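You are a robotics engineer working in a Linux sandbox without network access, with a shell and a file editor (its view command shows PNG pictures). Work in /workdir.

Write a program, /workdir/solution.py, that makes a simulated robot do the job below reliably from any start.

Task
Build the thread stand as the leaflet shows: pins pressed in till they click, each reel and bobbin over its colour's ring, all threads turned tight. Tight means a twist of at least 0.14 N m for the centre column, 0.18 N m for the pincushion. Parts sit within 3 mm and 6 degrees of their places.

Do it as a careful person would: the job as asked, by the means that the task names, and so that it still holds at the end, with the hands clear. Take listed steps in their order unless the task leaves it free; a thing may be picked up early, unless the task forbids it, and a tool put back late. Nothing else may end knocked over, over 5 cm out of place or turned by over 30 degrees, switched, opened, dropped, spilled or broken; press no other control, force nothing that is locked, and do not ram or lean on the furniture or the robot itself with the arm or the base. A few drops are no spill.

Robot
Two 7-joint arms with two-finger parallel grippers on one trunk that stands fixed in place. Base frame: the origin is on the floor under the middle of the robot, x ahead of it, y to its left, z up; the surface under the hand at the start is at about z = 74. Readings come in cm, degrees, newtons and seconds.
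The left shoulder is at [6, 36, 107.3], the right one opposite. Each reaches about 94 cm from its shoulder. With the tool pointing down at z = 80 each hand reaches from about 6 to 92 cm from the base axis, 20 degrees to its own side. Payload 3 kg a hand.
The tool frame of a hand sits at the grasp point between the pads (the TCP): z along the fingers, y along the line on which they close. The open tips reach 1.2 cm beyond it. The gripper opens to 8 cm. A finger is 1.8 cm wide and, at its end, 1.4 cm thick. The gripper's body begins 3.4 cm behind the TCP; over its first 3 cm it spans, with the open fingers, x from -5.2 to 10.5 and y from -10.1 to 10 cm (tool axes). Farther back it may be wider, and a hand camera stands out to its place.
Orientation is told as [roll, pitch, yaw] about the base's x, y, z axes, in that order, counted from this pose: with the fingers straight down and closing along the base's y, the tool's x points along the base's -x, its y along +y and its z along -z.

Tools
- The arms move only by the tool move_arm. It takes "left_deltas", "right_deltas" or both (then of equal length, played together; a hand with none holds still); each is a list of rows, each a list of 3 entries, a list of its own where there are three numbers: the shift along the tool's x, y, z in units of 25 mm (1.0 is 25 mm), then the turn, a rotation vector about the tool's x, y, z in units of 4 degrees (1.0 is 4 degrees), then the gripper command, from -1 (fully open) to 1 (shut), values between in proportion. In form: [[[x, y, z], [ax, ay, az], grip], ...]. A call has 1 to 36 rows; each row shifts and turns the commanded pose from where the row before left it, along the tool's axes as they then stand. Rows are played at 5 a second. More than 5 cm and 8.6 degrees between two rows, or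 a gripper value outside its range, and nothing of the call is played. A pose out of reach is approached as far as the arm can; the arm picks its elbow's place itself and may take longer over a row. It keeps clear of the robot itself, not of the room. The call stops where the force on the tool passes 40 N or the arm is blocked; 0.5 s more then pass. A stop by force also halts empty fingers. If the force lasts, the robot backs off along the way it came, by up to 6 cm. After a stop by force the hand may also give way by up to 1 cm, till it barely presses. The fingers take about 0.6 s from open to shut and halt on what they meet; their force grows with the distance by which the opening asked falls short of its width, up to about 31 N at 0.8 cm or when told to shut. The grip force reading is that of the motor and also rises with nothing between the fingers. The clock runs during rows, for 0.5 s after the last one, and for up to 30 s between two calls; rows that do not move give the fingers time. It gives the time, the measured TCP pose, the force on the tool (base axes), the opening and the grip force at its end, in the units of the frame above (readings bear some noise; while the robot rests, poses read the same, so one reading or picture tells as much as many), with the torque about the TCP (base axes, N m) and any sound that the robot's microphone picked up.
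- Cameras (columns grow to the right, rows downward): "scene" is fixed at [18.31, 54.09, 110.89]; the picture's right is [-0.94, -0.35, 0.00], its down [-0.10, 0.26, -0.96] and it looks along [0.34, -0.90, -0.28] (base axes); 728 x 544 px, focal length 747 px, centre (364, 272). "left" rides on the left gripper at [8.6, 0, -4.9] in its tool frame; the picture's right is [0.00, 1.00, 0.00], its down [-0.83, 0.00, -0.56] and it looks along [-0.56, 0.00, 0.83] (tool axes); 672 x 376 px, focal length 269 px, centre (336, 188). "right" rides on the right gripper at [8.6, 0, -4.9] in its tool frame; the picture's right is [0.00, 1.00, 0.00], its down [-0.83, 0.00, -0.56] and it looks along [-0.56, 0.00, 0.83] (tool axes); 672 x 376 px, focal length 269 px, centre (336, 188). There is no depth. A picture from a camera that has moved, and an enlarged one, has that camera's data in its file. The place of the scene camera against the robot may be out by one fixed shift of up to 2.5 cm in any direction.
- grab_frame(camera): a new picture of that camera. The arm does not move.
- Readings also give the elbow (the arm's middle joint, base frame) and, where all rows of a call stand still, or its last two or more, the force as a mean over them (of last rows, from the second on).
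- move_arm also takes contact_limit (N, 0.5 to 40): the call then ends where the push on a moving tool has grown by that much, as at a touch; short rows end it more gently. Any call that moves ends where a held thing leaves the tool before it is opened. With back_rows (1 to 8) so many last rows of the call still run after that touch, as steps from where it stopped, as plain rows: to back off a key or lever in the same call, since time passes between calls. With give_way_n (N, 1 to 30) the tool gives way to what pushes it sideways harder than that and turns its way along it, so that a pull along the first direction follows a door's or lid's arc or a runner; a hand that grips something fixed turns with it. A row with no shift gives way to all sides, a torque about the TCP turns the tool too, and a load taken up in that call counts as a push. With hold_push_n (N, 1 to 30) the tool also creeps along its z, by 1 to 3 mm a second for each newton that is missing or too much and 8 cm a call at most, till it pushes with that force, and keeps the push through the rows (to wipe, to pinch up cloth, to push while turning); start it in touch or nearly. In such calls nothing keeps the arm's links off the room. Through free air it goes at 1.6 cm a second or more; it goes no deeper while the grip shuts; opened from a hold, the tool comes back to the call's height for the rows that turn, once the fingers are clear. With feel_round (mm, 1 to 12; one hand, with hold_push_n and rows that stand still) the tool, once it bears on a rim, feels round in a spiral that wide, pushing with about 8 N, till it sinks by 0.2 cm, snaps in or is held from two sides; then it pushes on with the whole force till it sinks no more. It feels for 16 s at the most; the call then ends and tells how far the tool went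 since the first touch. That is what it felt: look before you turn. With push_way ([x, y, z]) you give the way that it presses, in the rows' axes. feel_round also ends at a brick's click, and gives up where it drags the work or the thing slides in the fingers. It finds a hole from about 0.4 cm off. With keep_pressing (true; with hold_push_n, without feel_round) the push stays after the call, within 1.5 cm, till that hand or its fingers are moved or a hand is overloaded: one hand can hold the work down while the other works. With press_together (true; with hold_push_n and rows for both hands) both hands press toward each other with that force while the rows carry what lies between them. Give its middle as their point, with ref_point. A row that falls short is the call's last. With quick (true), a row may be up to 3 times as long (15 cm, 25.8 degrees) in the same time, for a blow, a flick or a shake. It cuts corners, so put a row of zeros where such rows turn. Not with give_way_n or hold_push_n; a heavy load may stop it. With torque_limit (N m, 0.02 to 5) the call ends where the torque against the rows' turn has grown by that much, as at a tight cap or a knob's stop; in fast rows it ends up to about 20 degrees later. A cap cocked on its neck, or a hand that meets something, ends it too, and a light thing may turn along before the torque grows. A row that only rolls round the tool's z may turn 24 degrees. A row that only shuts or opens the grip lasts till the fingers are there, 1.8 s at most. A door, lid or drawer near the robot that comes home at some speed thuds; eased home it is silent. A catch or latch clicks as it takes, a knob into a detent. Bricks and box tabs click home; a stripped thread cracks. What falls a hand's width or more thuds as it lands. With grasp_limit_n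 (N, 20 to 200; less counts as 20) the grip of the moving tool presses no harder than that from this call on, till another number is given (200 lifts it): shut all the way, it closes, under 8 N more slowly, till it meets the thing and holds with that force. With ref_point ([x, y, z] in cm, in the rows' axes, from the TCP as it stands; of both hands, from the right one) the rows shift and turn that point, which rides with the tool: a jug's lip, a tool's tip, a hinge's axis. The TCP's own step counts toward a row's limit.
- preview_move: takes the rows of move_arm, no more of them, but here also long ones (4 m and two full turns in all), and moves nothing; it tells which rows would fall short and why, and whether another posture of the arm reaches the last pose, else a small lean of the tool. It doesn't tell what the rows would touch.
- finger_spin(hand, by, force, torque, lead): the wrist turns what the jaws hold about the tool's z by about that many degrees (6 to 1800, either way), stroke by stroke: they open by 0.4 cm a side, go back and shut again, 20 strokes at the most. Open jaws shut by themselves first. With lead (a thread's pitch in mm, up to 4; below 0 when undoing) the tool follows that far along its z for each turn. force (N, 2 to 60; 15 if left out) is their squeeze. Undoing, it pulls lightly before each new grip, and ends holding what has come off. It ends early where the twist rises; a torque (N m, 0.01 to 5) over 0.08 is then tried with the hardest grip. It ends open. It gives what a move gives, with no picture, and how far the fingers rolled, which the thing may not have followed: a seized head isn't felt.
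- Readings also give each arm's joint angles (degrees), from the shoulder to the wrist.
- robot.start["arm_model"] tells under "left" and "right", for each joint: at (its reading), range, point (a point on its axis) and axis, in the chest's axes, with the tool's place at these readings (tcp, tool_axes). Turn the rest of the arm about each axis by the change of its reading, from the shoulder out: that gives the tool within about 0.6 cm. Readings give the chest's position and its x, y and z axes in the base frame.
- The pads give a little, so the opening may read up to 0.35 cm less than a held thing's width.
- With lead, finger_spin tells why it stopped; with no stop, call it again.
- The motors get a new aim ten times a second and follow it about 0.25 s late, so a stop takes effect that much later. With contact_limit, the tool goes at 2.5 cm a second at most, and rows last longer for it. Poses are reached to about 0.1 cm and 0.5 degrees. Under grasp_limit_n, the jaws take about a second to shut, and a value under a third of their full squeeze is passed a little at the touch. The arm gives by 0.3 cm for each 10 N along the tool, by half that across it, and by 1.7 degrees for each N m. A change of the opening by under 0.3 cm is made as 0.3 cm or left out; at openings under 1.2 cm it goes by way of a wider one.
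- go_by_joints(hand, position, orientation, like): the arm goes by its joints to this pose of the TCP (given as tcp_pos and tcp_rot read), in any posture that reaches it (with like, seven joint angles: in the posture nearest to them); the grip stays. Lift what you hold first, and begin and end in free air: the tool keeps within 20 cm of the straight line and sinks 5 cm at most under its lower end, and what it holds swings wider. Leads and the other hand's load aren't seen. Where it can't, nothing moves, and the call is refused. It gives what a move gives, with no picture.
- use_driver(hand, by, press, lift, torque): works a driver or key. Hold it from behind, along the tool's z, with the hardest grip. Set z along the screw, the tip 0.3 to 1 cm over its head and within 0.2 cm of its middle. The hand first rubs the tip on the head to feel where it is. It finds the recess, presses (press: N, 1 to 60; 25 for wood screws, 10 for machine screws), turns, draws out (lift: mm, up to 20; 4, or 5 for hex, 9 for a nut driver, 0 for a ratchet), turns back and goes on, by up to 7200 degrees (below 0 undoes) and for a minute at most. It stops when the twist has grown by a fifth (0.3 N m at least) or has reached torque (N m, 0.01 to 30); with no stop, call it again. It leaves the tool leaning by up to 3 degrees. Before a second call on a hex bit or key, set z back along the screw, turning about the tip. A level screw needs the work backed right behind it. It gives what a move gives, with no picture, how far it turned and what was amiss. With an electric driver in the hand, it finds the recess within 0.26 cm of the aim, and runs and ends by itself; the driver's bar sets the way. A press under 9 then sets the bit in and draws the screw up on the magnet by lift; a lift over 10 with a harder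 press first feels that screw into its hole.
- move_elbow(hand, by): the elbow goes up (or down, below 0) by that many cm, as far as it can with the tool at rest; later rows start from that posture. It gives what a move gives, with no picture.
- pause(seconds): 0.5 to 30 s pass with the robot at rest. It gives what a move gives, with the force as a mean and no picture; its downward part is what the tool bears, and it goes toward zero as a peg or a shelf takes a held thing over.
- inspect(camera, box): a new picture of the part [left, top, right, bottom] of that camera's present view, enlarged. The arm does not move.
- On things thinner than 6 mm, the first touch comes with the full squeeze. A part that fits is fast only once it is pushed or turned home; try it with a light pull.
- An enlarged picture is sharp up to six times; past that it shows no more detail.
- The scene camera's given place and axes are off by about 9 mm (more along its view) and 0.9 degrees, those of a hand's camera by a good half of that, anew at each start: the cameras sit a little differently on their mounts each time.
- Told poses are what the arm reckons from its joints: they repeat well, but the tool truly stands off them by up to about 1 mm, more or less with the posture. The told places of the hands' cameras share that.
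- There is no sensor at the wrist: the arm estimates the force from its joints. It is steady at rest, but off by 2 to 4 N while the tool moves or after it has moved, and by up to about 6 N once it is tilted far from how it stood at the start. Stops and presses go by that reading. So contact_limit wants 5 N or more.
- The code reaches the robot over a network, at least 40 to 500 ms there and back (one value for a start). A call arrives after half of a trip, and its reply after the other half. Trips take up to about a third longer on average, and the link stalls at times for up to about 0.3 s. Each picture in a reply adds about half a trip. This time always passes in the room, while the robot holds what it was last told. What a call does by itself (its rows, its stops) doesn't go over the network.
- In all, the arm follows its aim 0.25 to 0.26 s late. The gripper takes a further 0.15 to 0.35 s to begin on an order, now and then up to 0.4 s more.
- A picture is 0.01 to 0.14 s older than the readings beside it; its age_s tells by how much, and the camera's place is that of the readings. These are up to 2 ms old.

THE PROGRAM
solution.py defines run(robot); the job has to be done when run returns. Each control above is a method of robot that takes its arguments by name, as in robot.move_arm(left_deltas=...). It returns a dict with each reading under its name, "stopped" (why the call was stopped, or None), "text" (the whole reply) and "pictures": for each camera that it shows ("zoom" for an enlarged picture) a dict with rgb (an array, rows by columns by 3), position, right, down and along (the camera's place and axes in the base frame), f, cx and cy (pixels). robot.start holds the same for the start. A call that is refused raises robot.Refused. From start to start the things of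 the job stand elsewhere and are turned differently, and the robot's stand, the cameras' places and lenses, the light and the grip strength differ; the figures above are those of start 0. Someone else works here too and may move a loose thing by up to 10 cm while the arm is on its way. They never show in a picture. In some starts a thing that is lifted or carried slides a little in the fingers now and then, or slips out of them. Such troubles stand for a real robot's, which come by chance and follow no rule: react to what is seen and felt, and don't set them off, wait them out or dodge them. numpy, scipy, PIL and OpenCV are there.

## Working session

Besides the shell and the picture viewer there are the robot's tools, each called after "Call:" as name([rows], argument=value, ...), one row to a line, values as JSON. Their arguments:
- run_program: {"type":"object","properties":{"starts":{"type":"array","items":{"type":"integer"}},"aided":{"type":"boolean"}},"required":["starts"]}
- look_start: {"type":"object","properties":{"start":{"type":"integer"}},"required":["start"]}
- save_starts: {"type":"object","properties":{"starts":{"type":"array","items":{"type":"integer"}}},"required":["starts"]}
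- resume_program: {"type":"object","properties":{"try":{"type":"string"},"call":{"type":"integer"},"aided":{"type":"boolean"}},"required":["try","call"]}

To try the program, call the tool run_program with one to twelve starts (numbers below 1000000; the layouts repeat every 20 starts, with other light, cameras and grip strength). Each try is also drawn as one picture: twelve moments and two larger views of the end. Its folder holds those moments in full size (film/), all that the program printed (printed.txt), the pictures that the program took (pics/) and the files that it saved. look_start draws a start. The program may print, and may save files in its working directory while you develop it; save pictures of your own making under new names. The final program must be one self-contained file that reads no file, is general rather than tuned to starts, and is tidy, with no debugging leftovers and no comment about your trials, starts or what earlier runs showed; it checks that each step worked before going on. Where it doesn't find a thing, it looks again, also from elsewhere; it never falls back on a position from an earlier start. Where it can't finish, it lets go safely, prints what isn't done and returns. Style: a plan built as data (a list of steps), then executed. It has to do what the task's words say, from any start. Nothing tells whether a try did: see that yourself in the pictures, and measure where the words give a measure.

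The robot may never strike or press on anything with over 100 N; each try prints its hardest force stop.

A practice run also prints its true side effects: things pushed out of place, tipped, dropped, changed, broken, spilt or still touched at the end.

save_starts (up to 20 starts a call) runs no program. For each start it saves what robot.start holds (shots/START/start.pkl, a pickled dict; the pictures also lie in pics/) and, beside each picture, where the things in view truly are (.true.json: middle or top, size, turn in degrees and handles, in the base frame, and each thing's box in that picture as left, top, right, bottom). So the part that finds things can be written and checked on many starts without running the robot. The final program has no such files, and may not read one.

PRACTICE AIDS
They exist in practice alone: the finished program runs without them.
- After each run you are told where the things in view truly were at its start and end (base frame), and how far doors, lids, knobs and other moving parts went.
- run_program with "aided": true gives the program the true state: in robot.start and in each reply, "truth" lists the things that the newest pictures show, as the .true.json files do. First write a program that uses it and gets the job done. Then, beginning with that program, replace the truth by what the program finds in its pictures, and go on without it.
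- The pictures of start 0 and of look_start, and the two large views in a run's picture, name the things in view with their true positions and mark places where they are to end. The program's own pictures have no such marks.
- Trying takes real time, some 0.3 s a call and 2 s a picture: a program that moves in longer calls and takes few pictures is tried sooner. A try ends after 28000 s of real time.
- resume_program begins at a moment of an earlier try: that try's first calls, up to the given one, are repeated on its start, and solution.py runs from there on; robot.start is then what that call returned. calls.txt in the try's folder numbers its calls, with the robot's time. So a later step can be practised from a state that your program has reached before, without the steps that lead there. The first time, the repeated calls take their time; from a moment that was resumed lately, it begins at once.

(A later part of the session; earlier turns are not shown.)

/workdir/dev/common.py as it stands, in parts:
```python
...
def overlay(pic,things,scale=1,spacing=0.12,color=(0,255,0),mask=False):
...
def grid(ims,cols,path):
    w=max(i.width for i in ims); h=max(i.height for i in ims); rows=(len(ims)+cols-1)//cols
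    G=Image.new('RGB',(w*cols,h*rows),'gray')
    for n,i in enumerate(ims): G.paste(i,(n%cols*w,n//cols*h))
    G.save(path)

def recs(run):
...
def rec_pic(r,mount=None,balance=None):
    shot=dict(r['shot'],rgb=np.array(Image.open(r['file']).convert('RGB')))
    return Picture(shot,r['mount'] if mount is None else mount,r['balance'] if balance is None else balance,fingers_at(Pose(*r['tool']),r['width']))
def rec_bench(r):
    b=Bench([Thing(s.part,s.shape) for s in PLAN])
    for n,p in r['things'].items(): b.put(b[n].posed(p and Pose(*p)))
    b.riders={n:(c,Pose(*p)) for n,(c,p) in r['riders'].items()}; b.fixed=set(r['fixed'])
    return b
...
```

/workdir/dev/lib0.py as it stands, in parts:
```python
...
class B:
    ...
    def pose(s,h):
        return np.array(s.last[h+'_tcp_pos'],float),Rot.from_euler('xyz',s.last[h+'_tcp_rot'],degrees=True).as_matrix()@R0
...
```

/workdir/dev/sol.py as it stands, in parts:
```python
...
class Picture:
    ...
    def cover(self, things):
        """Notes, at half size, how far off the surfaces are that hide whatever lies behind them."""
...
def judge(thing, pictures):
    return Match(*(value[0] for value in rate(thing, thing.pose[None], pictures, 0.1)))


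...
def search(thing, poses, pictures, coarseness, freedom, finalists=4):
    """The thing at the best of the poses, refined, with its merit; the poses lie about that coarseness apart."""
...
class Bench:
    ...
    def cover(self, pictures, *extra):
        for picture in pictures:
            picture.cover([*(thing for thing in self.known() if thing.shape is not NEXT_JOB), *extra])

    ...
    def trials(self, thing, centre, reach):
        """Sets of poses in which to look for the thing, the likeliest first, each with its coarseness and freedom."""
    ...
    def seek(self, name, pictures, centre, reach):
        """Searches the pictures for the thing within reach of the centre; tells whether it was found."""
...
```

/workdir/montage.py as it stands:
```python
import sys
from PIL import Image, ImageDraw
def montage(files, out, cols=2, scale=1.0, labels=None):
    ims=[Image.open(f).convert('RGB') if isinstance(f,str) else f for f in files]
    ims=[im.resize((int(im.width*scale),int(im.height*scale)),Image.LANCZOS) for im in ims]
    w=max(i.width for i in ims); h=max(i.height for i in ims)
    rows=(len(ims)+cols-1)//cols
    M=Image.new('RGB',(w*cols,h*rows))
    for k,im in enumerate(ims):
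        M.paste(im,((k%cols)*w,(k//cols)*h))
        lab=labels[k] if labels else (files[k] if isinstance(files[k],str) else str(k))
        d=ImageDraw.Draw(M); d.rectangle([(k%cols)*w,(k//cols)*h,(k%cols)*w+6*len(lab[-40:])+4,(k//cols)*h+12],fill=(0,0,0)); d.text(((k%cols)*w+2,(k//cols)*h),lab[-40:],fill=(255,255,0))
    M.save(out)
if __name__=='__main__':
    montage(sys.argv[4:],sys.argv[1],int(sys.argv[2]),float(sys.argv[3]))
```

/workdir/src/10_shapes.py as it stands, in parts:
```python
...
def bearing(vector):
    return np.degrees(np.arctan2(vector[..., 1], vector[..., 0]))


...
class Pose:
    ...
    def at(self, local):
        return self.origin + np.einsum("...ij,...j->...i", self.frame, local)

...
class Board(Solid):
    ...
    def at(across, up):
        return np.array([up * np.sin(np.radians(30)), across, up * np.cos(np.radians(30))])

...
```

```bash
cd /workdir && sed -n 325,360p src/10_shapes.py; cat dev/tail.py dev/common.py dev/log.sh dev/ov.py dev/touch.py; ls dev runs | head -100
```

```text
    strokes = [line(at(-20.5, up), at(20.5, up), 1.2) for up in (0.8, 1.6, 10.3, 19)]
    strokes += [line(at(across, 1.6), at(across, 20), 0.8) for across in (-21, -20, 0, 20, 21)]
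    strokes += [line(at(across, 2.5), at(across, 8.2), 0.5) for across in (-14.8, -5)]
    spots = [(at(across, up), "paper") for across in (-18, -2, 2, 18) for up in (2.5, 7)]
    spots += [(at(across, 5.3), "walnut") for across in (-14, -13, -7, -6)]
    return Board(strokes, spots, np.array([at(*place) for place in lattice(spread(-21, 21, 1), spread(0, 30.5, 1))]), 1)


BASE, RACK, LEAFLET = base_shape(), rack_shape(), leaflet_shape()

# The next job on the bench begins beyond the rack's left end: flat things first, then tall ones.
NEXT_JOB = Solid(np.vstack([box_skin(((-18, 6), (17.5, 28), (0, 2.6)), 1.5), box_skin(((-18, 8), (28, 45), (0, 16)), 1.5),
                            box_skin(((24, 40), (18, 45), (0, 27)), 1.5)]), 1.5)


@dataclass(frozen=True, eq=False)
class Thing:
    """A shape at a pose; the pose is None while the thing's whereabouts are unknown."""
    name: str
    shape: Solid
    pose: Pose = None

    @property
    def centre(self):
        return self.pose.at(self.shape.middle)

    @property
    def skin(self):
        return self.pose.at(self.shape.skin)

    def posed(self, pose):
        return replace(self, pose=pose)




# ================= DEV TAIL
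import time as _time, pickle as _pickle, traceback as _tb, os as _os, re as _re
from PIL import Image as _Im, ImageDraw as _Dr
np.set_printoptions(precision=2, suppress=True, linewidth=200)
_S = dict(n=0, t=0, t0=_time.time(), job=None, pend=[], pics=0, truth={}, recs=[])
def _f(v, d=2): return '[' + ' '.join(f'{x:.{d}f}' for x in np.ravel(v)) + ']'
def _tilt(t): return np.degrees(np.arctan2(t.frame[2, 0], -t.frame[2, 2]))
def _p(p): return 'None' if p is None else f'{_f(p.origin)} ax{_f(p.axis)}'
def _flush():
    job = _S['job']
    for n, tag, pic, arm, tool in _S['pend']:
        things = [t for t in job.bench.known() if hasattr(t.shape, 'marks')]
        if arm.load: things.append(arm.load.posed(tool @ arm.load.pose))
        k = 1.5
        im = _Im.fromarray(np.clip(pic.raw, 0, 255).astype(np.uint8)).resize(tuple(int(v * k) for v in pic.size), _Im.LANCZOS); d = _Dr.Draw(im)
        for t in things:
            m = t.shape.marks(t.pose, pic.eye, 0.15); W = t.pose.at(m.points)
            px, _ = pic.project(W); ok = pic.shows(W, t.name)
            for (u, v), w in zip((px[ok] + 0.5) * k, m.weights[ok]): d.point([u, v], fill=(0, 255, 0) if w > 0.9 else (255, 0, 255))
        d.text((3, 3), f'{n} {tag}', fill=(255, 255, 255))
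        im.save(f'o{n:03d}.jpg', quality=85)
    _S['pend'] = []
class _Robot:
    def __init__(s, r): s._r = r; s.start = r.start; s.Refused = r.Refused
    def __getattr__(s, name):
        def call(**kw):
            if name not in ('grab_frame', 'inspect'): _flush()
            _S['n'] += 1
            r = getattr(s._r, name)(**kw)
            for t in r.get('truth', []) or []: _S['truth'][t['name']] = t
            if name in ('grab_frame', 'inspect'):
                _S['shot'] = {k: v for k, v in list(r['pictures'].values())[0].items() if k != 'rgb'}
                return r
            side = 'left' if 'left_deltas' in kw or kw.get('hand') == 'left' else 'right' if name != 'pause' else _S['job'].arm.side
            rows = len(kw.get(side + '_deltas', [])); opts = {k: v for k, v in kw.items() if 'deltas' not in k and k != 'hand'}
            extra = [l for l in r['text'].split('\n') if not _re.match(r'(t|left_\w+( angles)?|right_\w+( angles)?|chest \w+):', l) and "picture" not in l and l.strip() and "mean force" not in l and "allow a turn" not in l]
            print(f"  {_S['n']:3d} t{r.get('t', 0):.0f} {side[0]} {name[:6]}{rows or ''} {opts or ''} {_f(r[side + '_tcp_pos'])} {_f(r[side + '_tcp_rot'], 1)} F{_f(r[side + '_ft_force'], 0)} w{r[side + '_grip_width']:.2f} J{_f(r[side + '_joint angles'], 0)} {' | '.join(extra)[:400]}")
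            return r
        return call
def _wrap(cls, name, show=None):
    old = getattr(cls, name)
    def new(self, *a, **k):
        t0 = _time.time(); r = old(self, *a, **k)
        print(f'   {name}', show(self, r, *a) if show else '', f'({_time.time() - t0:.0f}s)' if _time.time() - t0 > 3 else '')
        return r
    setattr(cls, name, new)
_init = Job.__init__
def _i(self, robot): _init(self, robot); _S['job'] = self
Job.__init__ = _i
_look = Job.look
def _l(self, points=None):
    pic = _look(self, points); import sys
    tag = sys._getframe(1).f_code.co_name + '/' + sys._getframe(2).f_code.co_name
    _S['pend'].append((_S['n'], tag, pic, self.arm, self.arm.pose)); print(f"  {_S['n']:3d} picture {tag}")
    dump = lambda p: None if p is None else (np.array(p.origin), np.array(p.frame))
    a = self.arm; b = self.bench
    _S['recs'].append(dict(n=_S['n'], tag=tag, shot=_S['shot'], side=a.side, mount=a.mount, balance=a.balance, tool=dump(a.pose), width=a.width,
        load=a.load and (a.load.name, dump(a.load.pose)), things={n: dump(t.pose) for n, t in b.things.items()},
        riders={n: (c, dump(p)) for n, (c, p) in b.riders.items()}, fixed=set(b.fixed), truth=dict(_S['truth'])))
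    return pic
Job.look = _l
_wrap(Bench, 'seek', lambda s, r, n, *a: f'{n} {r} {_p(s[n].pose)}' + (f' {_f(judge(s[n], a[0]))}' if r else ''))
_wrap(Bench, 'refit', lambda s, r, n, *a: f'{n} {r} {_p(s[n].pose)} {_f(judge(s[n], a[0]))}')
_wrap(Bench, 'track_stand', lambda s, r, p: f"{r} {_f(s['base'].pose.origin)} {bearing(s['base'].pose.frame[:, 0]):.1f} " + ' '.join(_f(np.array(judge(s[n], [p]))[[0, 2]]) for n in ('base', *sorted(s.fixed))))
_wrap(Job, 'calibrate_camera', lambda s, r, *a: f"{s.arm.side} {_f(s.arm.mount)} {_f(s.arm.balance)} base {_f(s.bench['base'].pose.origin)} {bearing(s.bench['base'].pose.frame[:, 0]):.1f}")
_wrap(Job, 'measure_load', lambda s, r, p: f'{_p(s.arm.load.pose)} {_f(judge(s.arm.load.posed(s.arm.pose @ s.arm.load.pose), [p]))}')
_wrap(Job, 'pick', lambda s, r, t: f'{t.part.name} held {_p(s.arm.load.pose)}')
_wrap(Job, 'lower', lambda s, r, g, gap: f'{r} above {s.above(g):.2f} lead {g.lead:.2f} gap {gap:.2f}')
_wrap(Planner, 'next_move', lambda s, t, p, g: f"{t.part.name} {t.arm.side} cost {t.cost:.1f} yaw {wrapped(yaw_of(t.pick)):.0f} tilt {_tilt(t.pick):.0f} roll {roll_of(t.pick):.0f} {'direct' if t.goal is g else 'RELAY ' + _p(t.goal.pose)}")
_co = Job.carry_out
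def _c(self, step):
    print(f"=== {step.part} call {_S['n']} wall {_time.time() - _S['t0']:.0f}")
    return _co(self, step)
Job.carry_out = _c
_run = run
def run(robot):
    try: _run(_Robot(robot))
    except Exception: print(_tb.format_exc())
    _flush(); _pickle.dump(_S['recs'], open('recs.pkl', 'wb'))
    print(f"=== END calls {_S['n']} wall {_time.time() - _S['t0']:.0f}")
import sys,time,pickle,glob,os; sys.path.insert(0,'/workdir/dev'); sys.path.insert(0,'/workdir')
from sol import *
from PIL import Image, ImageDraw
from montage import montage
def overlay(pic,things,scale=1,spacing=0.12,color=(0,255,0),mask=False):
    rgb=pic.raw.copy()
    if mask:
        near=np.min(list(pic.layers.values()),0).repeat(2,0).repeat(2,1)[:pic.size[1],:pic.size[0]]; rgb[np.isfinite(near)]*=0.6
    im=Image.fromarray(np.clip(rgb,0,255).astype(np.uint8)).resize(tuple(int(v*scale) for v in pic.size),Image.LANCZOS); d=ImageDraw.Draw(im)
    for t in things:
        if t is None or t.pose is None or not hasattr(t.shape,'marks'): continue
        m=t.shape.marks(t.pose,pic.eye,spacing); W=t.pose.at(m.points)
        px,dep=pic.project(W); ok=pic.shows(W,t.name)
        for (u,v),w,o in zip((px+0.5)*scale,m.weights,ok):
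            if o: d.point([u,v],fill=color if w>0.9 else (255,0,255))
    return im
SH={'centre column':COLUMN,'reel pin':PIN,'thimble':THIMBLE,'button dish':DISH,'pincushion':CUSHION}
for h in RINGS: SH[h+' reel']=reel_shape(h); SH[h+' bobbin']=bobbin_shape(h)
def truth_thing(t):
    n=t['name']; c=np.array(t['centre'],float); sh=SH.get(n)
    if sh is None: return None
    fr=turn('z',t['yaw'])@turn('y',t['tilt'])
    o=c-fr@sh.middle
    if t['tilt']==0 and abs(o[2]-74)<0.15: o[2]=74
    return Thing(n,sh,Pose(o,fr))
def load(f):
    D=pickle.load(open(f,'rb')); w=8 if '009_' in f else 0
    D['pics']=[(k,Picture(s,np.zeros(6),(1,1,1),fingers_at(Pose(*tp),w))) for k,s,tp in D['shots']]
    return D
def loadcal(f):
    D=load(f); mount,bal=pickle.load(open(f.replace('data.pkl','cal.pkl'),'rb'))
    for k,p in D['pics']: p.remount(mount); p.rebalance(bal)
    D['W']={n:Pose(o,fr) for n,o,fr in pickle.load(open(f.replace('data.pkl','world.pkl'),'rb'))}
    D['P']=lambda *ks:[p for k,p in D['pics'] if k in ks]
    return D
def crop(p,things,c,r=48,scale=3):
    u,v=p.project(c)[0]; return overlay(p,things,scale,0.25).crop(tuple(int(scale*x) for x in (u-r,v-r,u+r,v+r)))

def plan_view(b,marks=(),title='',k=6):
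    im=Image.new('RGB',(90*k,70*k),'white'); d=ImageDraw.Draw(im)
    xy=lambda p:((25-p[1])*k,(97-p[0])*k)
    for t in b.known():
        for p in t.skin:
            g=int(np.clip((p[2]-74)*20,0,255)); d.point(xy(p),fill=(g,100,255-g))
    for p in marks:
        u,v=xy(p); d.ellipse([u-3,v-3,u+3,v+3],outline='red')
    d.text((3,3),title,fill='black'); return im
def grid(ims,cols,path):
    w=max(i.width for i in ims); h=max(i.height for i in ims); rows=(len(ims)+cols-1)//cols
    G=Image.new('RGB',(w*cols,h*rows),'gray')
    for n,i in enumerate(ims): G.paste(i,(n%cols*w,n//cols*h))
    G.save(path)

def recs(run):
    import json
    run=glob.glob(f'/workdir/runs/{run}*')[0]; out={}
    for r in pickle.load(open(run+'/recs.pkl','rb')):
        r['dir']=run; out[r['n']]=r
    files={}
    for j in glob.glob(run+'/pics/*.json'):
        if 'true' in j: continue
        d=json.load(open(j)); files[(tuple(d['position']),round(d['f'],1),d.get('age_s'))]=j[:-5]+'.png'
    for r in out.values():
        s=r['shot']; r['file']=files.get((tuple(s['position']),round(s['f'],1),s.get('age_s')))
    return out
def rec_pic(r,mount=None,balance=None):
    shot=dict(r['shot'],rgb=np.array(Image.open(r['file']).convert('RGB')))
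    return Picture(shot,r['mount'] if mount is None else mount,r['balance'] if balance is None else balance,fingers_at(Pose(*r['tool']),r['width']))
def rec_bench(r):
    b=Bench([Thing(s.part,s.shape) for s in PLAN])
    for n,p in r['things'].items(): b.put(b[n].posed(p and Pose(*p)))
    b.riders={n:(c,Pose(*p)) for n,(c,p) in r['riders'].items()}; b.fixed=set(r['fixed'])
    return b
def rec_load(r,b): return r['load'] and b[r['load'][0]].posed(Pose(*r['load'][1]))
#!/bin/bash
sed -E 's/ ?\|? ?(left|right)_mean force: \[[^]]*\]//g; s/ ?\|? ?(left|right) joints allow[^]]*\]//g; s/np.float64//g' "$1/printed.txt"
# ov.py RUN n1 n2 ... : grid of overlay pictures
import sys,glob
from PIL import Image
run=glob.glob(f'/workdir/runs/{sys.argv[1]}*')[0]; ns=[int(a) for a in sys.argv[2:]]
ims=[Image.open(f'{run}/o{n:03d}.jpg') for n in ns]; cols=1 if len(ims)==1 else 2 if len(ims)<=6 else 3
w,h=(1008,564) if cols<3 else (672,376)
G=Image.new('RGB',(w*cols,h*((len(ims)+cols-1)//cols)))
for i,m in enumerate(ims): G.paste(m.resize((w,h),Image.LANCZOS),(i%cols*w,i//cols*h))
G.save('/workdir/pics/a.png')
import sys,re; sys.path.insert(0,'/workdir/dev')
from common import *
np.set_printoptions(precision=2,suppress=True)
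for run in sys.argv[1:]:
    step=None
    for l in open(glob.glob(f'/workdir/runs/{run}*')[0]+'/printed.txt'):
        V=[np.array(v.split(),float) for v in re.findall(r'\[([-\d\. ]+)\]',l)]
        if l.startswith('=== '):
            step=next((s for s in PLAN if l.startswith('=== '+s.part)),None); base=None
        elif re.match(r'\s+\d+ t\d+ ',l): tool=Pose(V[0],Rotation.from_euler('xyz',V[1],degrees=True).as_matrix()@DOWN)
        elif 'measure_load' in l: load=V[0]
        elif 'track_stand' in l: base=Pose(V[0],turn('z',float(re.search(r'\] (-?[\d\.]+) ',l).group(1))))
        if step and base and step.finish!='rest' and ('   lower' in l or 'snap' in l):
            d=turn('z',-yaw_of(tool))@(tool.at(load)-base.at((*step.place,step.height)))
            print(run,step.part[-12:],'SNAP ' if 'snap' in l else l.split()[1],d,'load',load[:2])
dev:
__pycache__
cal009.pkl
collector.py
common.py
lib0.py
log.sh
m1.py
m2.py
meas.py
mos.py
ov.py
rims.py
settle_run.py
shape_run.py
sol.py
t1.py
t10.py
t11.py
t12.py
t13.py
t14.py
t15.py
t16.py
t17.py
t18.py
t19.py
t2.py
t20.py
t21.py
t22.py
t23.py
t24.py
t3.py
t30.py
t31.py
t4.py
t5.py
t6.py
t7.py
t8.py
t9.py
tail.py
touch.py
x004.npy
z.py

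runs:
002_start1
003_start0
004_start0
005_start1
006_start1
007_start1
008_start1
009_start20
009_start21
009_start22
009_start23
009_start24
009_start25
009_start26
009_start27
009_start28
009_start29
010_start30
011_start31
011_start32
011_start33
011_start34
011_start35
011_start36
011_start37
011_start38
011_start39
012_start30
013_start30
014_start21
015_start21
015_start22
015_start23
016_start21
017_start21
018_start23
```

```bash
cd /workdir && ls runs/015_start22 runs/015_start22/* | head -60; tail -20 runs/015_start22/printed.txt; cat dev/t9.py
```

```text
runs/015_start22/calls.txt
runs/015_start22/film.png
runs/015_start22/o005.jpg
runs/015_start22/o007.jpg
runs/015_start22/o009.jpg
runs/015_start22/o011.jpg
runs/015_start22/printed.txt
runs/015_start22/recs.pkl
runs/015_start22/solution.py

runs/015_start22:
calls.txt
film
film.png
o005.jpg
o007.jpg
o009.jpg
o011.jpg
pics
printed.txt
recs.pkl
solution.py

runs/015_start22/film:
00_0s.png
01_0s.png
02_8s.png
03_8s.png
04_15s.png
05_15s.png
06_25s.png
07_25s.png
08_35s.png
09_35s.png
10_36s.png
11_36s.png

runs/015_start22/pics:
000_left.json
000_left.png
000_right.json
000_right.png
000_scene.json
000_scene.png
006_right.json
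006_right.png
009_right.json
009_right.png
012_right.json
012_right.png
015_right.json
015_right.png
   seek base True [44.74 -20.38 74.00] ax[0.00 0.00 1.00] [0.64 0.65 3.00] (3s)
   seek rack True [49.41 -0.04 74.00] ax[0.00 0.00 1.00] [0.51 1.00 2.98] 
   seek leaflet False None 
   10 t35 r move_a16  [43.96 -48.02 107.05] [0.1 -4.8 24.9] F[-1 1 -1] w0.00 J[-15 -28 -4 148 2 57 -44] 
   11 picture survey/run
   seek base True [44.73 -20.36 74.00] ax[0.00 0.00 1.00] [0.63 0.63 4.00] (6s)
   seek rack True [49.41 -0.06 74.00] ax[0.00 0.00 1.00] [0.46 1.00 3.92] (3s)
   seek leaflet False None 
Traceback (most recent call last):
  File "solution.py", line 1693, in run
    try: _run(_Robot(robot))
         ~~~~^^^^^^^^^^^^^^^
  File "solution.py", line 1606, in run
    job.survey()
    ~~~~~~~~~~^^
  File "solution.py", line 1324, in survey
    raise Trouble("the base, the rack and the leaflet are not all in sight")
<run_path>.Trouble: the base, the rack and the leaflet are not all in sight

=== END calls 11 wall 42
from common import *
files=sorted(glob.glob('/workdir/runs/0*/data.pkl'))
if len(sys.argv)>1: files=[f for f in files if any(f'start{a}/' in f for a in sys.argv[1:])]
FLAT=ways((.5,.5,0),(0,0,5))
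for f in files:
    D=load(f); t0=time.time(); P=lambda *ks:[p for k,p in D['pics'] if k in ks]
    T={t['name']:t for t in D['truth']}; rc=np.mean([t['centre'] for t in D['truth'] if t['name']=='reel pin'],0)
    b,m=search(Thing('base',BASE),resting(BASE,lattice(spread(30,90,.8),spread(-60,15,.8)),turn('z',np.arange(0,360,7.5)),TABLE),P('far'),0.8,ways((.5,.5,.5),(0,0,5)))
    b=b.posed(Pose(np.append(b.pose.origin[:2],TABLE),b.pose.frame))
    allp=P('far','near','cal'); mount,b=calibrate(b,[p for p in allp if p.shows(b.skin,'base').mean()>0.6])
    bal=colour_balance(b,P('far','cal'))
    for p in allp: p.remount(mount); p.rebalance(bal)
    known=[b]
    def covered(*ks):
        for p in P(*ks): p.cover(known)
        return P(*ks)
    msg=f[18:25]+f' base {m:.2f} {length((b.centre-T["stand base"]["centre"])[:2]):.2f} {bal.round(2)}'
    rack,m=search(Thing('rack',RACK),resting(RACK,around(b.centre,38,.7),turn('z',np.arange(-90,90,6)),TABLE),covered('far'),0.7,FLAT)
    msg+=f' rack {m:.2f} {length((rack.centre-rc)[:2]):.1f}'
    leaf,m=search(Thing('leaflet',LEAFLET),resting(LEAFLET,rack.centre[:2]+lattice(spread(12,42,1),spread(-45,0,1)),turn('z',np.arange(-25,25,2.5)),TABLE),covered('far'),1.0,2*FLAT)
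    msg+=f' leaf {m:.2f} |'
    known+=[leaf,rack]+[Thing(f'pin{i}',PIN,rack.pose@Pose((*h,0.5))) for i,h in enumerate(RACK_HOLES)]; t1=time.time()
    for n in ['button dish','pincushion']+[h+' reel' for h in RINGS]+['centre column','thimble']+[h+' bobbin' for h in RINGS]:
        sh=SH[n]; pics=covered('far','near'); c=float(np.clip(0.3*sh.size,0.35,0.7))
        places=rack.centre[:2]+lattice(spread(-24,25,c),spread(-56,20,c))
        low=np.vstack([k.skin for k in known]); low=low[low[:,2]<TABLE+4,:2]
        places=places[cKDTree(low).query(places)[0]>0.8*sh.radius]
        poses=resting(sh,places,turn('z',np.arange(0,360,12))@turn('y',90) if sh is COLUMN else np.eye(3),TABLE)
        th,m=search(Thing(n,sh),poses,pics,c,FLAT if sh is COLUMN else ways((.5,.5,0)))
        err=length((th.centre-T[n]['centre'])[:2]) if n in T else -1
        th2,m2=search(Thing(n,sh),poses[length(poses.at(sh.middle)-th.centre)>4],pics,c,FLAT if sh is COLUMN else ways((.5,.5,0)))
        msg+=f' {n[:1]+n.split()[-1][:3]} {m*100:.0f}/{m2*100:.0f}'+('' if err<0.35 else f' ERR{err:.1f}')
        known.append(th)
    pickle.dump([(k.name,np.array(k.pose.origin),np.array(k.pose.frame)) for k in known],open(f.replace('data.pkl','world.pkl'),'wb'))
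    print(msg,round(t1-t0,1),round(time.time()-t1,1),flush=True)
```

```bash
cd /workdir && cat > dev/t32.py <<'E'
from common import *
import sol
R=recs('015_start22'); pics=[rec_pic(r) for r in R.values()]
b=rec_bench(list(R.values())[-1])
b.seek('base',pics,np.array([58,-22]),36); b.seek('rack',pics,b['base'].centre,40)
b.cover(pics)
for poses,c,fr in b.trials(b['leaflet'],b['rack'].pose.at((25,-22,0)),22):
    f,s=search(b['leaflet'],poses,pics,c,fr)
    print(s,f.pose.origin,bearing(f.pose.frame[:,0]),judge(f,pics),[judge(f,[p]) for p in pics])
grid([overlay(p,[f,b['base'],b['rack']]) for p in pics],2,'/workdir/pics/a.png')
E
python dev/t32.py; sed -n 318,326p src/10_shapes.py
```

```text
0.37242346905816787 [ 68.73484211 -30.42085034  73.27008088] 8.571111708961936 Match(edges=np.float64(0.45328071794081537), colour=np.float64(0.7451681684776156), shown=np.float64(3.133802816901408)) [Match(edges=np.float64(0.4711097516052639), colour=np.float64(0.6909702672815785), shown=np.float64(0.7359154929577464)), Match(edges=np.float64(0.4213392725183727), colour=np.float64(0.6131820142978713), shown=np.float64(0.8697183098591549)), Match(edges=np.float64(0.4175011642859083), colour=np.float64(0.7017282683332011), shown=np.float64(0.6830985915492958)), Match(edges=np.float64(0.4911994546239537), colour=np.float64(1.0000000283831643), shown=np.float64(0.8450704225352111))]
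    return Board(strokes, spots, box_skin(((-1.5, 1.5), (-9.5, 9.5), (0, RACK_TOP)), 0.8), 0.8)


def leaflet_shape():
    """The leaning leaflet; its origin is under the middle of its lower edge, and x points behind it."""
    def at(across, up):
        return np.array([up * np.sin(np.radians(30)), across, up * np.cos(np.radians(30))])

    strokes = [line(at(-20.5, up), at(20.5, up), 1.2) for up in (0.8, 1.6, 10.3, 19)]
```

View /workdir/pics/a.png

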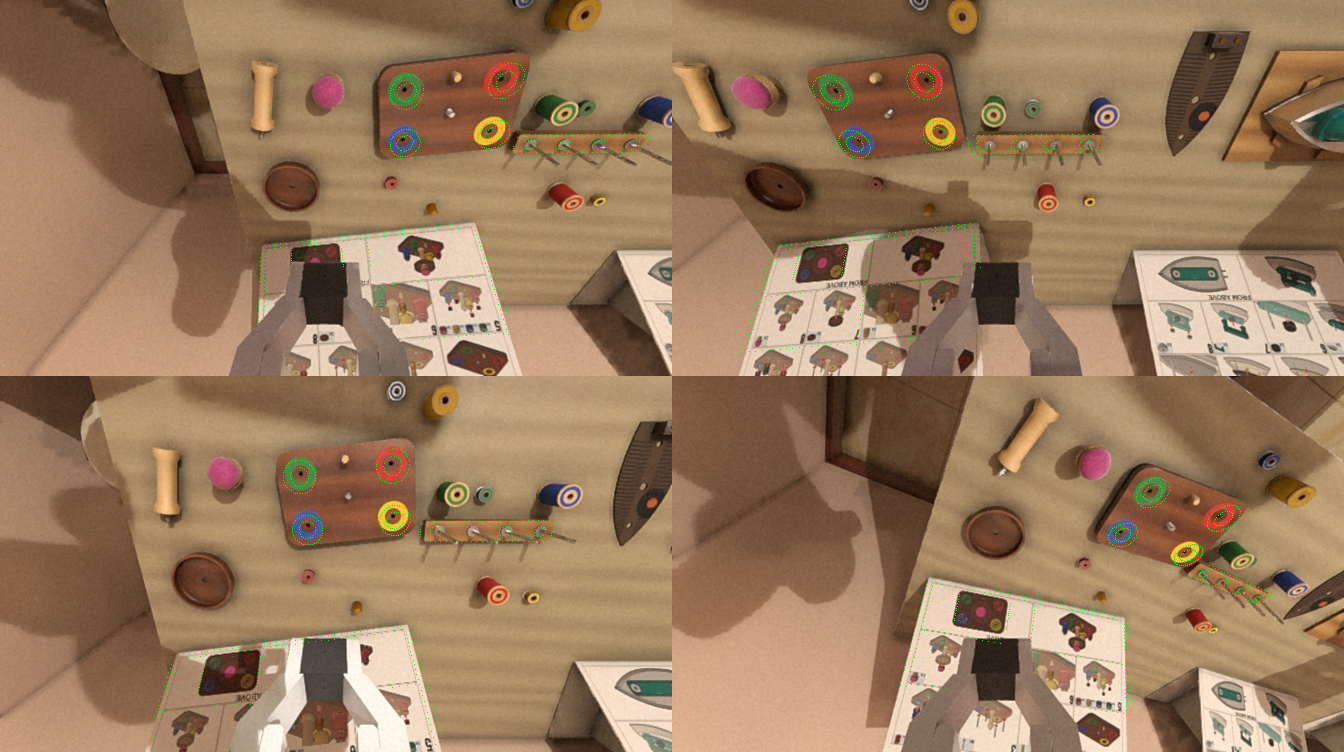

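```bash
cd /workdir && cat dev/settle_run.py; tail -40 runs/018_start23/printed.txt | cut -c1-200; python dev/touch.py 015_start21 015_start23
```

```text
def run(robot):
    np.set_printoptions(precision=2, suppress=True, linewidth=200)
    job = Job(robot)
    arm = job.arms[0]
    for a in job.arms:
        a.glide(a.aim.raised(max(0, 106 - a.aim.height)), 3)
    job.use(arm)
    cloud = np.zeros((1, 3)); rng = np.random.default_rng(0)
    foot = np.array([0, 0, 6.6])
    res = {}
    for place, yaw in (((61.5, -23.5, 88), 90), ((72, -27, 88), 40), ((42, -22, 88), 0), ((50, -30, 88), -40)):
        base = Pose(place, hand_frame(yaw, 0))
        arm.travel(base.raised(1), cloud, 1)
        for name, off in (("plain", (0, 0, 0)), ("up", (0, 0, 0.6)), ("diag", (0.3, 0.3, 0.6)), ("wide", (0.6, 0.6, 0.8))):
            for trial in range(3):
                goal = base.shifted(np.append(rng.uniform(-0.2, 0.2, 2), 0)); aim = goal; errs = []
                for k in range(3):
                    arm.play(joined([aim.shifted(off)] * 2 + [aim] * 3))
                    miss = (goal.at(foot) - arm.pose.at(foot)) * LEVEL
                    errs.append(length(miss)); aim = aim.shifted(miss)
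                before = arm.pose.at(foot)
                arm.glide(arm.aim.raised(-0.2), 0.1)
                errs.append(length((arm.pose.at(foot) - before) * LEVEL))
                res.setdefault(name, []).append(errs)
    for name, e in res.items():
        print(name, "mean", np.mean(e, 0), "max", np.max(e, 0)); print(np.array(e).T)
plain mean [0.07 0.05 0.05 0.02] max [0.11 0.1  0.1  0.08]
[[0.04 0.01 0.06 0.05 0.02 0.07 0.09 0.11 0.09 0.1  0.09 0.08]
 [0.1  0.01 0.06 0.05 0.02 0.09 0.09 0.06 0.04 0.02 0.03 0.07]
 [0.03 0.01 0.07 0.1  0.02 0.07 0.06 0.06 0.1  0.02 0.03 0.05]
 [0.01 0.01 0.01 0.01 0.01 0.01 0.   0.08 0.03 0.02 0.04 0.01]]
up mean [0.08 0.05 0.04 0.02] max [0.13 0.09 0.08 0.04]
[[0.06 0.05 0.03 0.09 0.05 0.04 0.1  0.11 0.13 0.08 0.09 0.08]
 [0.06 0.04 0.06 0.09 0.07 0.01 0.05 0.08 0.07 0.02 0.04 0.04]
 [0.02 0.06 0.02 0.08 0.07 0.02 0.06 0.06 0.06 0.03 0.03 0.02]
 [0.01 0.01 0.02 0.01 0.04 0.03 0.01 0.01 0.04 0.02 0.02 0.01]]
diag mean [0.08 0.04 0.04 0.02] max [0.16 0.08 0.06 0.07]
[[0.07 0.07 0.05 0.03 0.   0.03 0.12 0.11 0.06 0.1  0.11 0.16]
 [0.06 0.05 0.04 0.02 0.04 0.02 0.04 0.08 0.03 0.02 0.07 0.03]
 [0.06 0.06 0.04 0.   0.05 0.03 0.04 0.06 0.04 0.03 0.03 0.06]
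 [0.01 0.01 0.01 0.02 0.02 0.01 0.05 0.03 0.07 0.01 0.01 0.02]]
wide mean [0.07 0.04 0.04 0.03] max [0.17 0.07 0.09 0.11]
[[0.03 0.03 0.02 0.06 0.04 0.04 0.04 0.08 0.06 0.17 0.11 0.08]
 [0.   0.03 0.   0.05 0.06 0.03 0.02 0.04 0.05 0.07 0.06 0.05]
 [0.02 0.03 0.04 0.08 0.02 0.01 0.02 0.04 0.09 0.01 0.02 0.03]
 [0.04 0.01 0.01 0.02 0.04 0.11 0.02 0.02 0.01 0.02 0.04 0.03]]
015_start21 entre column True [ 0.03 -0.01  0.47] load [-0.01 -0.03]
015_start21 e green ring False [ 0.03 -0.03  0.92] load [-0.14 -0.01]
015_start21 e green ring True [ 0.02 -0.    0.38] load [-0.03  0.02]
015_start21 e green ring SNAP  [ 0.25 -0.05 -0.17] load [-0.03  0.02]
015_start21 he blue ring False [-0.09 -0.04  0.9 ] load [-0.04  0.03]
015_start21 he blue ring False [-0.1  -0.    0.91] load [-0.07  0.01]
015_start21 he blue ring True [0.11 0.01 0.46] load [-0.07  0.01]
015_start21 he blue ring SNAP  [ 0.11 -0.15 -0.17] load [-0.07  0.01]
015_start21  yellow ring False [-0.04  0.01  0.89] load [-0.05  0.04]
015_start21  yellow ring True [-0.03  0.01  0.37] load [-0.07  0.02]
015_start21  yellow ring SNAP  [-0.06 -0.08 -0.15] load [-0.07  0.02]
015_start21 the red ring True [-0.01 -0.    0.4 ] load [0.04 0.  ]
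015_start21 the red ring SNAP  [ 0.18 -0.04 -0.15] load [0.04 0.  ]
015_start21 pincushion False [0.06 0.   1.17] load [ 0.23 -0.05]
015_start21 pincushion False [0.01 0.04 1.15] load [ 0.2  -0.06]
015_start21 pincushion False [ 0.27 -0.06  1.15] load [ 0.2  -0.06]
015_start21 pincushion False [-0.11  0.01  1.16] load [ 0.2  -0.06]
015_start21 pincushion False [0.06 0.14 1.16] load [ 0.2  -0.06]
015_start21 pincushion False [ 0.06 -0.2   1.17] load [ 0.2  -0.06]
015_start21 pincushion False [0.46 0.02 1.16] load [ 0.2  -0.06]
015_start21 pincushion True [-0.35 -0.02  0.47] load [ 0.2  -0.06]
015_start23 entre column True [-0.01  0.04  0.48] load [0.02 0.05]
015_start23 e green ring False [-0.08  0.05  0.94] load [-0.05  0.02]
015_start23 e green ring False [ 0.   -0.13  0.94] load [-0.06  0.01]
015_start23 e green ring False [ 0.15 -0.17  0.95] load [-0.06  0.01]
015_start23 e green ring False [-0.18 -0.14  0.92] load [-0.06  0.01]
015_start23 e green ring False [-0.03  0.11  0.94] load [-0.06  0.01]
015_start23 e green ring False [ 0.01 -0.29  0.92] load [-0.06  0.01]
015_start23 e green ring False [ 0.34 -0.14  0.9 ] load [-0.06  0.01]
015_start23 e green ring False [-0.33 -0.15  0.93] load [-0.06  0.01]
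015_start23 e green ring False [-0.09 -0.02  0.93] load [0.02 0.03]
015_start23 e green ring False [-0.03 -0.    0.91] load [-0.05  0.05]
015_start23 e green ring True [0.23 0.03 0.46] load [-0.05  0.05]
015_start23 e green ring SNAP  [ 0.28 -0.14 -0.14] load [-0.05  0.05]
015_start23 he blue ring True [0.03 0.   0.44] load [-0.1  -0.02]
015_start23 he blue ring SNAP  [-0.2  -0.01 -0.16] load [-0.1  -0.02]
015_start23  yellow ring True [-0.01 -0.02  0.5 ] load [0.1 0. ]
015_start23  yellow ring SNAP  [-0.02 -0.14 -0.14] load [0.1 0. ]
015_start23 the red ring True [ 0.04 -0.02  0.43] load [ 0.04 -0.04]
015_start23 the red ring SNAP  [ 0.26  0.06 -0.15] load [ 0.04 -0.04]
015_start23 pincushion False [-0.04  0.05  1.15] load [-0.01 -0.05]
015_start23 pincushion False [0.   0.   1.14] load [-0.05 -0.03]
015_start23 pincushion False [0.19 0.05 1.15] load [-0.05 -0.03]
015_start23 pincushion False [-0.23  0.02  1.15] load [-0.05 -0.03]
015_start23 pincushion False [0.   0.21 1.14] load [-0.05 -0.03]
015_start23 pincushion False [-0.04 -0.17  1.14] load [-0.05 -0.03]
015_start23 pincushion False [0.41 0.01 1.14] load [-0.05 -0.03]
015_start23 pincushion False [-0.4  -0.01  1.17] load [-0.05 -0.03]
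015_start23 pincushion True [-0.21 -0.02  0.47] load [-0.1  -0.01]
```

```bash
cd /workdir && dev/log.sh runs/015_start21 | awk '/=== centre column/,/=== pin for the blue/' | cut -c1-220 | head -120
```

```text
=== centre column call 32 wall 126
   next_move centre column right cost 3.6 yaw 57 tilt 45 roll 0 RELAY [48.62 -47.01 74.00] ax[0.00 0.00 1.00] (5s)
   33 t136 l move_a36  [37.99 50.45 107.95] [0.1 -0.1 0.1] F[1 -0 -0] w7.99 J[15 -44 -35 150 -25 70 -2] 
   34 t137 l move_a2  [37.99 50.45 107.94] [0.1 -0.1 0.1] F[1 -0 -0] w7.99 J[15 -44 -35 150 -25 70 -2] 
   35 t141 r move_a18  [48.09 -46.76 80.10] [-0.2 45.0 56.2] F[1 2 0] w4.45 J[-32 30 31 129 -56 70 -16] 
   36 picture pick/new
   refit centre column True [44.88 -51.58 75.58] ax[0.55 0.84 -0.00] [0.79 0.97 0.91] 
   37 t143 r move_a3  [48.09 -46.76 80.11] [-0.2 45.0 56.2] F[1 1 0] w4.45 J[-32 30 31 129 -56 70 -16] 
   38 t146 r move_a9 {'contact_limit': 10} [48.12 -46.69 76.12] [-0.1 45.0 56.7] F[1 1 1] w4.45 J[-30 36 28 127 -60 69 -12] 
   39 t148 r move_a3  [48.12 -46.70 76.12] [-0.1 45.0 56.7] F[1 1 1] w2.27 J[-30 36 28 127 -60 69 -12] 
   pick centre column held [3.76 -0.00 4.52] ax[-0.71 -0.00 -0.70] (14s)
   40 t154 r move_a25  [48.60 -47.58 81.01] [-0.3 -45.2 89.9] F[-0 -1 1] w2.27 J[-98 57 63 134 -18 47 -109] 
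   41 picture line_up/engage
   load [3.76 0.03 4.52] 0.5898596512555234 [3.69 0.05 4.67] [-0.71 -0.   -0.7 ] 0.6111378148889858
   measure_load [3.76 0.03 4.52] ax[-0.71 -0.00 -0.70] [0.59 1.00 0.47] 
   42 t156 r move_a4  [48.69 -47.57 80.30] [-0.3 -45.2 89.9] F[-1 -1 1] w2.27 J[-97 58 62 134 -19 46 -109] 
   43 t158 r move_a3  [48.68 -47.58 80.31] [-0.3 -45.2 89.9] F[-1 -1 1] w2.27 J[-97 58 62 134 -19 46 -109] 
   44 t159 r move_a5 {'contact_limit': 7} [48.65 -47.58 79.87] [-0.3 -45.2 89.9] F[-2 0 6] w2.27 J[-97 58 62 134 -19 46 -109] 
   lower True above 0.02 lead 0.00 gap -0.10 
   45 t162 r move_a3  [48.65 -47.58 79.87] [-0.3 -45.2 89.8] F[-1 -0 2] w4.37 J[-97 58 62 134 -19 46 -109] 
   next_move centre column right cost 1.6 yaw 0 tilt 0 roll 0 direct 
   46 t169 r move_a30  [48.68 -47.01 86.63] [0.2 0.2 -0.2] F[1 -0 -1] w4.37 J[-70 8 54 148 -15 28 -4] 
   47 picture pick/new
   refit centre column True [48.61 -47.02 74.00] ax[0.00 0.00 1.00] [0.66 1.00 1.00] 
   48 t171 r move_a3  [48.68 -47.01 86.64] [0.2 0.2 -0.2] F[1 -0 -1] w4.37 J[-70 8 54 148 -15 28 -4] 
   49 t173 r move_a9 {'contact_limit': 10} [48.61 -47.03 82.61] [0.2 0.2 -0.2] F[0 0 -1] w4.37 J[-64 17 44 147 -30 24 7] 
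   50 t175 r move_a3  [48.61 -47.03 82.61] [0.2 0.2 -0.2] F[0 0 -1] w3.08 J[-64 17 44 147 -30 24 7] 
   pick centre column held [-0.03 0.00 8.61] ax[0.00 0.00 -1.00] (6s)
   51 t179 r move_a18  [66.08 -25.87 87.42] [0.2 -0.1 0.2] F[-0 -1 -0] w3.08 J[-32 35 44 113 -33 46 31] 
   52 picture line_up/engage
   load [-0.01 -0.03  8.61] 0.7345004831583203 [-0.01 -0.01  8.62] [ 0.  0. -1.] 0.7335738628348587
   measure_load [-0.01 -0.03 8.61] ax[0.00 0.00 -1.00] [0.73 1.00 0.85] 
   track_stand True [66.06 -25.85 74.04] 30.4 [0.65 0.46] [0.76 1.00] [0.00 0.00] 
   53 t182 r move_a4  [66.10 -25.87 86.74] [0.2 -0.1 0.2] F[1 -0 1] w3.08 J[-31 35 43 113 -33 45 31] 
   54 t185 r move_a12 {'contact_limit': 7} [66.07 -25.85 85.32] [0.2 -0.1 0.2] F[-0 -1 1] w3.08 J[-30 37 42 113 -35 44 32] stopped in row 9 (right hand): the force on the tool changed by as much as was asked; the command
   55 t186 r pause {'seconds': 0.8} [66.07 -25.86 85.32] [0.2 -0.1 0.2] F[-0 -0 1] w3.08 J[-30 37 42 113 -35 44 32] 
   lower True above 0.47 lead 1.40 gap 0.00 
   56 t240 r finger {'by': 720, 'force': 20, 'torque': 0.25, 'lead': 1.25} [66.07 -25.84 85.07] [0.6 0.6 0.0] F[0 -1 0] w4.81 J[7 28 3 114 -1 38 10] fingers rolled: 720.0 | strokes: 6
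   57 t294 r finger {'by': 720, 'force': 20, 'torque': 0.25, 'lead': 1.25} [66.06 -25.85 84.91] [1.6 1.0 0.1] F[2 -1 -1] w4.82 J[6 29 3 114 0 38 8] fingers rolled: 720.0 | strokes: 6
   58 t308 r finger {'by': 720, 'force': 20, 'torque': 0.25, 'lead': 1.25} [66.08 -25.84 84.91] [0.9 1.5 -12.1] F[1 -1 -1] w4.81 J[9 29 0 113 2 39 20] fingers rolled: 2.0 | strokes: 2 | stopped: the twist at the wrist ro
   59 t309 r move_a3  [66.08 -25.84 84.91] [0.9 1.5 -12.1] F[1 -1 -1] w4.41 J[9 29 0 113 2 39 20] 
   60 t311 r move_a6  [66.04 -25.87 88.40] [0.9 1.5 -12.1] F[-0 1 -2] w4.41 J[9 25 0 113 2 43 20] 
   61 picture is_seated/attempt
   track_stand True [66.00 -25.84 74.04] 30.5 [0.69 0.49] [0.70 1.00] [0.00 0.00] 
seated? Match(edges=(0.7729803082087139), colour=(0.9999273674828666), shown=(0.9999999999999996)) [ 0.01 -0.01 -0.05]
=== pin for the green ring call 61 wall 239
   next_move pin for the green ring right cost 1.8 yaw 50 tilt 0 roll 0 direct 
   62 t316 r move_a17  [64.45 -11.55 85.20] [0.1 -0.1 50.0] F[0 0 0] w1.82 J[11 32 12 108 -10 40 -21] 
   63 picture pick/new
   refit pin for the green ring True [64.49 -11.43 74.50] ax[0.00 -0.00 1.00] [0.69 1.00 1.00] 
   64 t318 r move_a3  [64.51 -11.44 85.19] [0.1 -0.1 50.0] F[-0 -0 -0] w1.82 J[11 32 12 108 -10 41 -21] 
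   65 t321 r move_a9 {'contact_limit': 10} [64.48 -11.42 81.19] [0.1 -0.1 50.0] F[-0 2 0] w1.82 J[12 37 11 108 -11 37 -20] 
   66 t323 r move_a3  [64.48 -11.42 81.19] [0.1 -0.1 50.0] F[-0 2 0] w0.47 J[12 37 11 108 -11 37 -20] 
   pick pin for the green ring held [0.01 0.00 6.69] ax[-0.00 0.00 -1.00] (6s)
   67 t327 r move_a15  [73.19 -25.85 84.15] [0.2 -0.2 40.5] F[1 -0 0] w0.47 J[2 40 8 96 -7 44 -28] 
   68 picture line_up/engage
   load [-0.14 -0.01  6.69] 0.6457771510057195 [-0.34 -0.02  6.66] [ 0.19 -0.   -0.98] 0.5955465935230095
   measure_load [-0.14 -0.01 6.69] ax[-0.00 0.00 -1.00] [0.65 1.00 0.80] 
   track_stand True [66.05 -25.89 74.04] 30.6 [0.45 0.32] [0.37 0.36] [0.00 0.00] [0.00 0.00] 
   69 t329 r move_a4  [73.12 -25.98 83.45] [0.2 -0.2 40.5] F[1 1 0] w0.47 J[1 40 8 96 -7 44 -28] 
   70 t330 r move_a3  [73.09 -25.94 83.43] [0.2 -0.2 40.5] F[0 1 0] w0.47 J[2 40 8 96 -7 44 -28] 
   71 t332 r move_a10 {'contact_limit': 7} [73.15 -25.94 82.85] [0.2 -0.2 40.5] F[0 0 1] w0.47 J[2 41 8 96 -7 43 -28] stopped in row 6 (right hand): the force on the tool changed by as much as was asked; the commanded po
   72 t334 r pause {'seconds': 0.8} [73.15 -25.95 82.85] [0.2 -0.2 40.5] F[0 -0 1] w0.47 J[2 41 8 96 -7 43 -28] 
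   lower False above 1.02 lead 1.10 gap 0.00 
   73 t335 r move_a5  [73.10 -25.97 84.10] [0.2 -0.2 40.5] F[1 0 -0] w0.47 J[1 40 8 97 -7 44 -28] 
   74 picture line_up/engage
   load [-0.03  0.02  6.69] 0.6549307146106824 [-0.69  0.01  7.16] [ 0.16 -0.   -0.99] 0.6469457928844834
   measure_load [-0.03 0.02 6.69] ax[-0.00 0.00 -1.00] [0.65 1.00 0.82] 
   track_stand True [66.05 -25.85 74.04] 30.7 [0.44 0.32] [0.35 0.36] [0.00 0.00] [0.00 0.00] 
   75 t338 r move_a4  [73.18 -25.84 83.43] [0.2 -0.2 40.5] F[0 -0 0] w0.47 J[2 40 8 96 -7 44 -28] 
   76 t339 r move_a3  [73.17 -25.85 83.43] [0.2 -0.2 40.5] F[0 -0 0] w0.47 J[2 40 8 96 -7 44 -28] 
   77 t341 r move_a3  [73.17 -25.84 83.43] [0.2 -0.2 40.5] F[0 -0 0] w0.47 J[2 40 8 96 -7 44 -28] 
   78 t343 r move_a10 {'contact_limit': 7} [73.22 -25.84 82.31] [0.1 -0.2 40.5] F[1 1 0] w0.47 J[2 42 8 96 -7 43 -28] stopped in row 9 (right hand): the force on the tool changed by as much as was asked; the commanded po
   79 t344 r pause {'seconds': 0.8} [73.22 -25.84 82.31] [0.2 -0.2 40.5] F[1 1 -0] w0.47 J[2 42 8 96 -7 43 -28] 
   lower True above 0.48 lead 1.10 gap 0.00 (3s)
   80 t347 r move_a8 {'hold_push_n': 20} [73.40 -25.73 81.76] [0.1 -0.4 40.5] F[-5 0 21] w0.47 J[2 42 8 95 -7 42 -28] heard: snap
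   81 t349 r move_a3  [73.48 -25.77 81.71] [0.2 -0.3 40.5] F[0 0 1] w1.76 J[2 43 8 95 -7 43 -28] 
   82 t351 r move_a6  [73.21 -25.80 84.07] [0.2 -0.3 40.5] F[1 1 -1] w1.76 J[2 40 8 96 -7 44 -28] 
   83 picture is_seated/attempt
   track_stand True [66.04 -25.90 74.04] 30.7 [0.51 0.36] [0.28 0.27] [0.00 0.00] [0.00 0.00] 
seated? Match(edges=(0.7698275927436274), colour=(1.0), shown=(0.9494949494949496)) [ 0.01 -0.01  0.09]
=== pin for the blue ring call 83 wall 273
```

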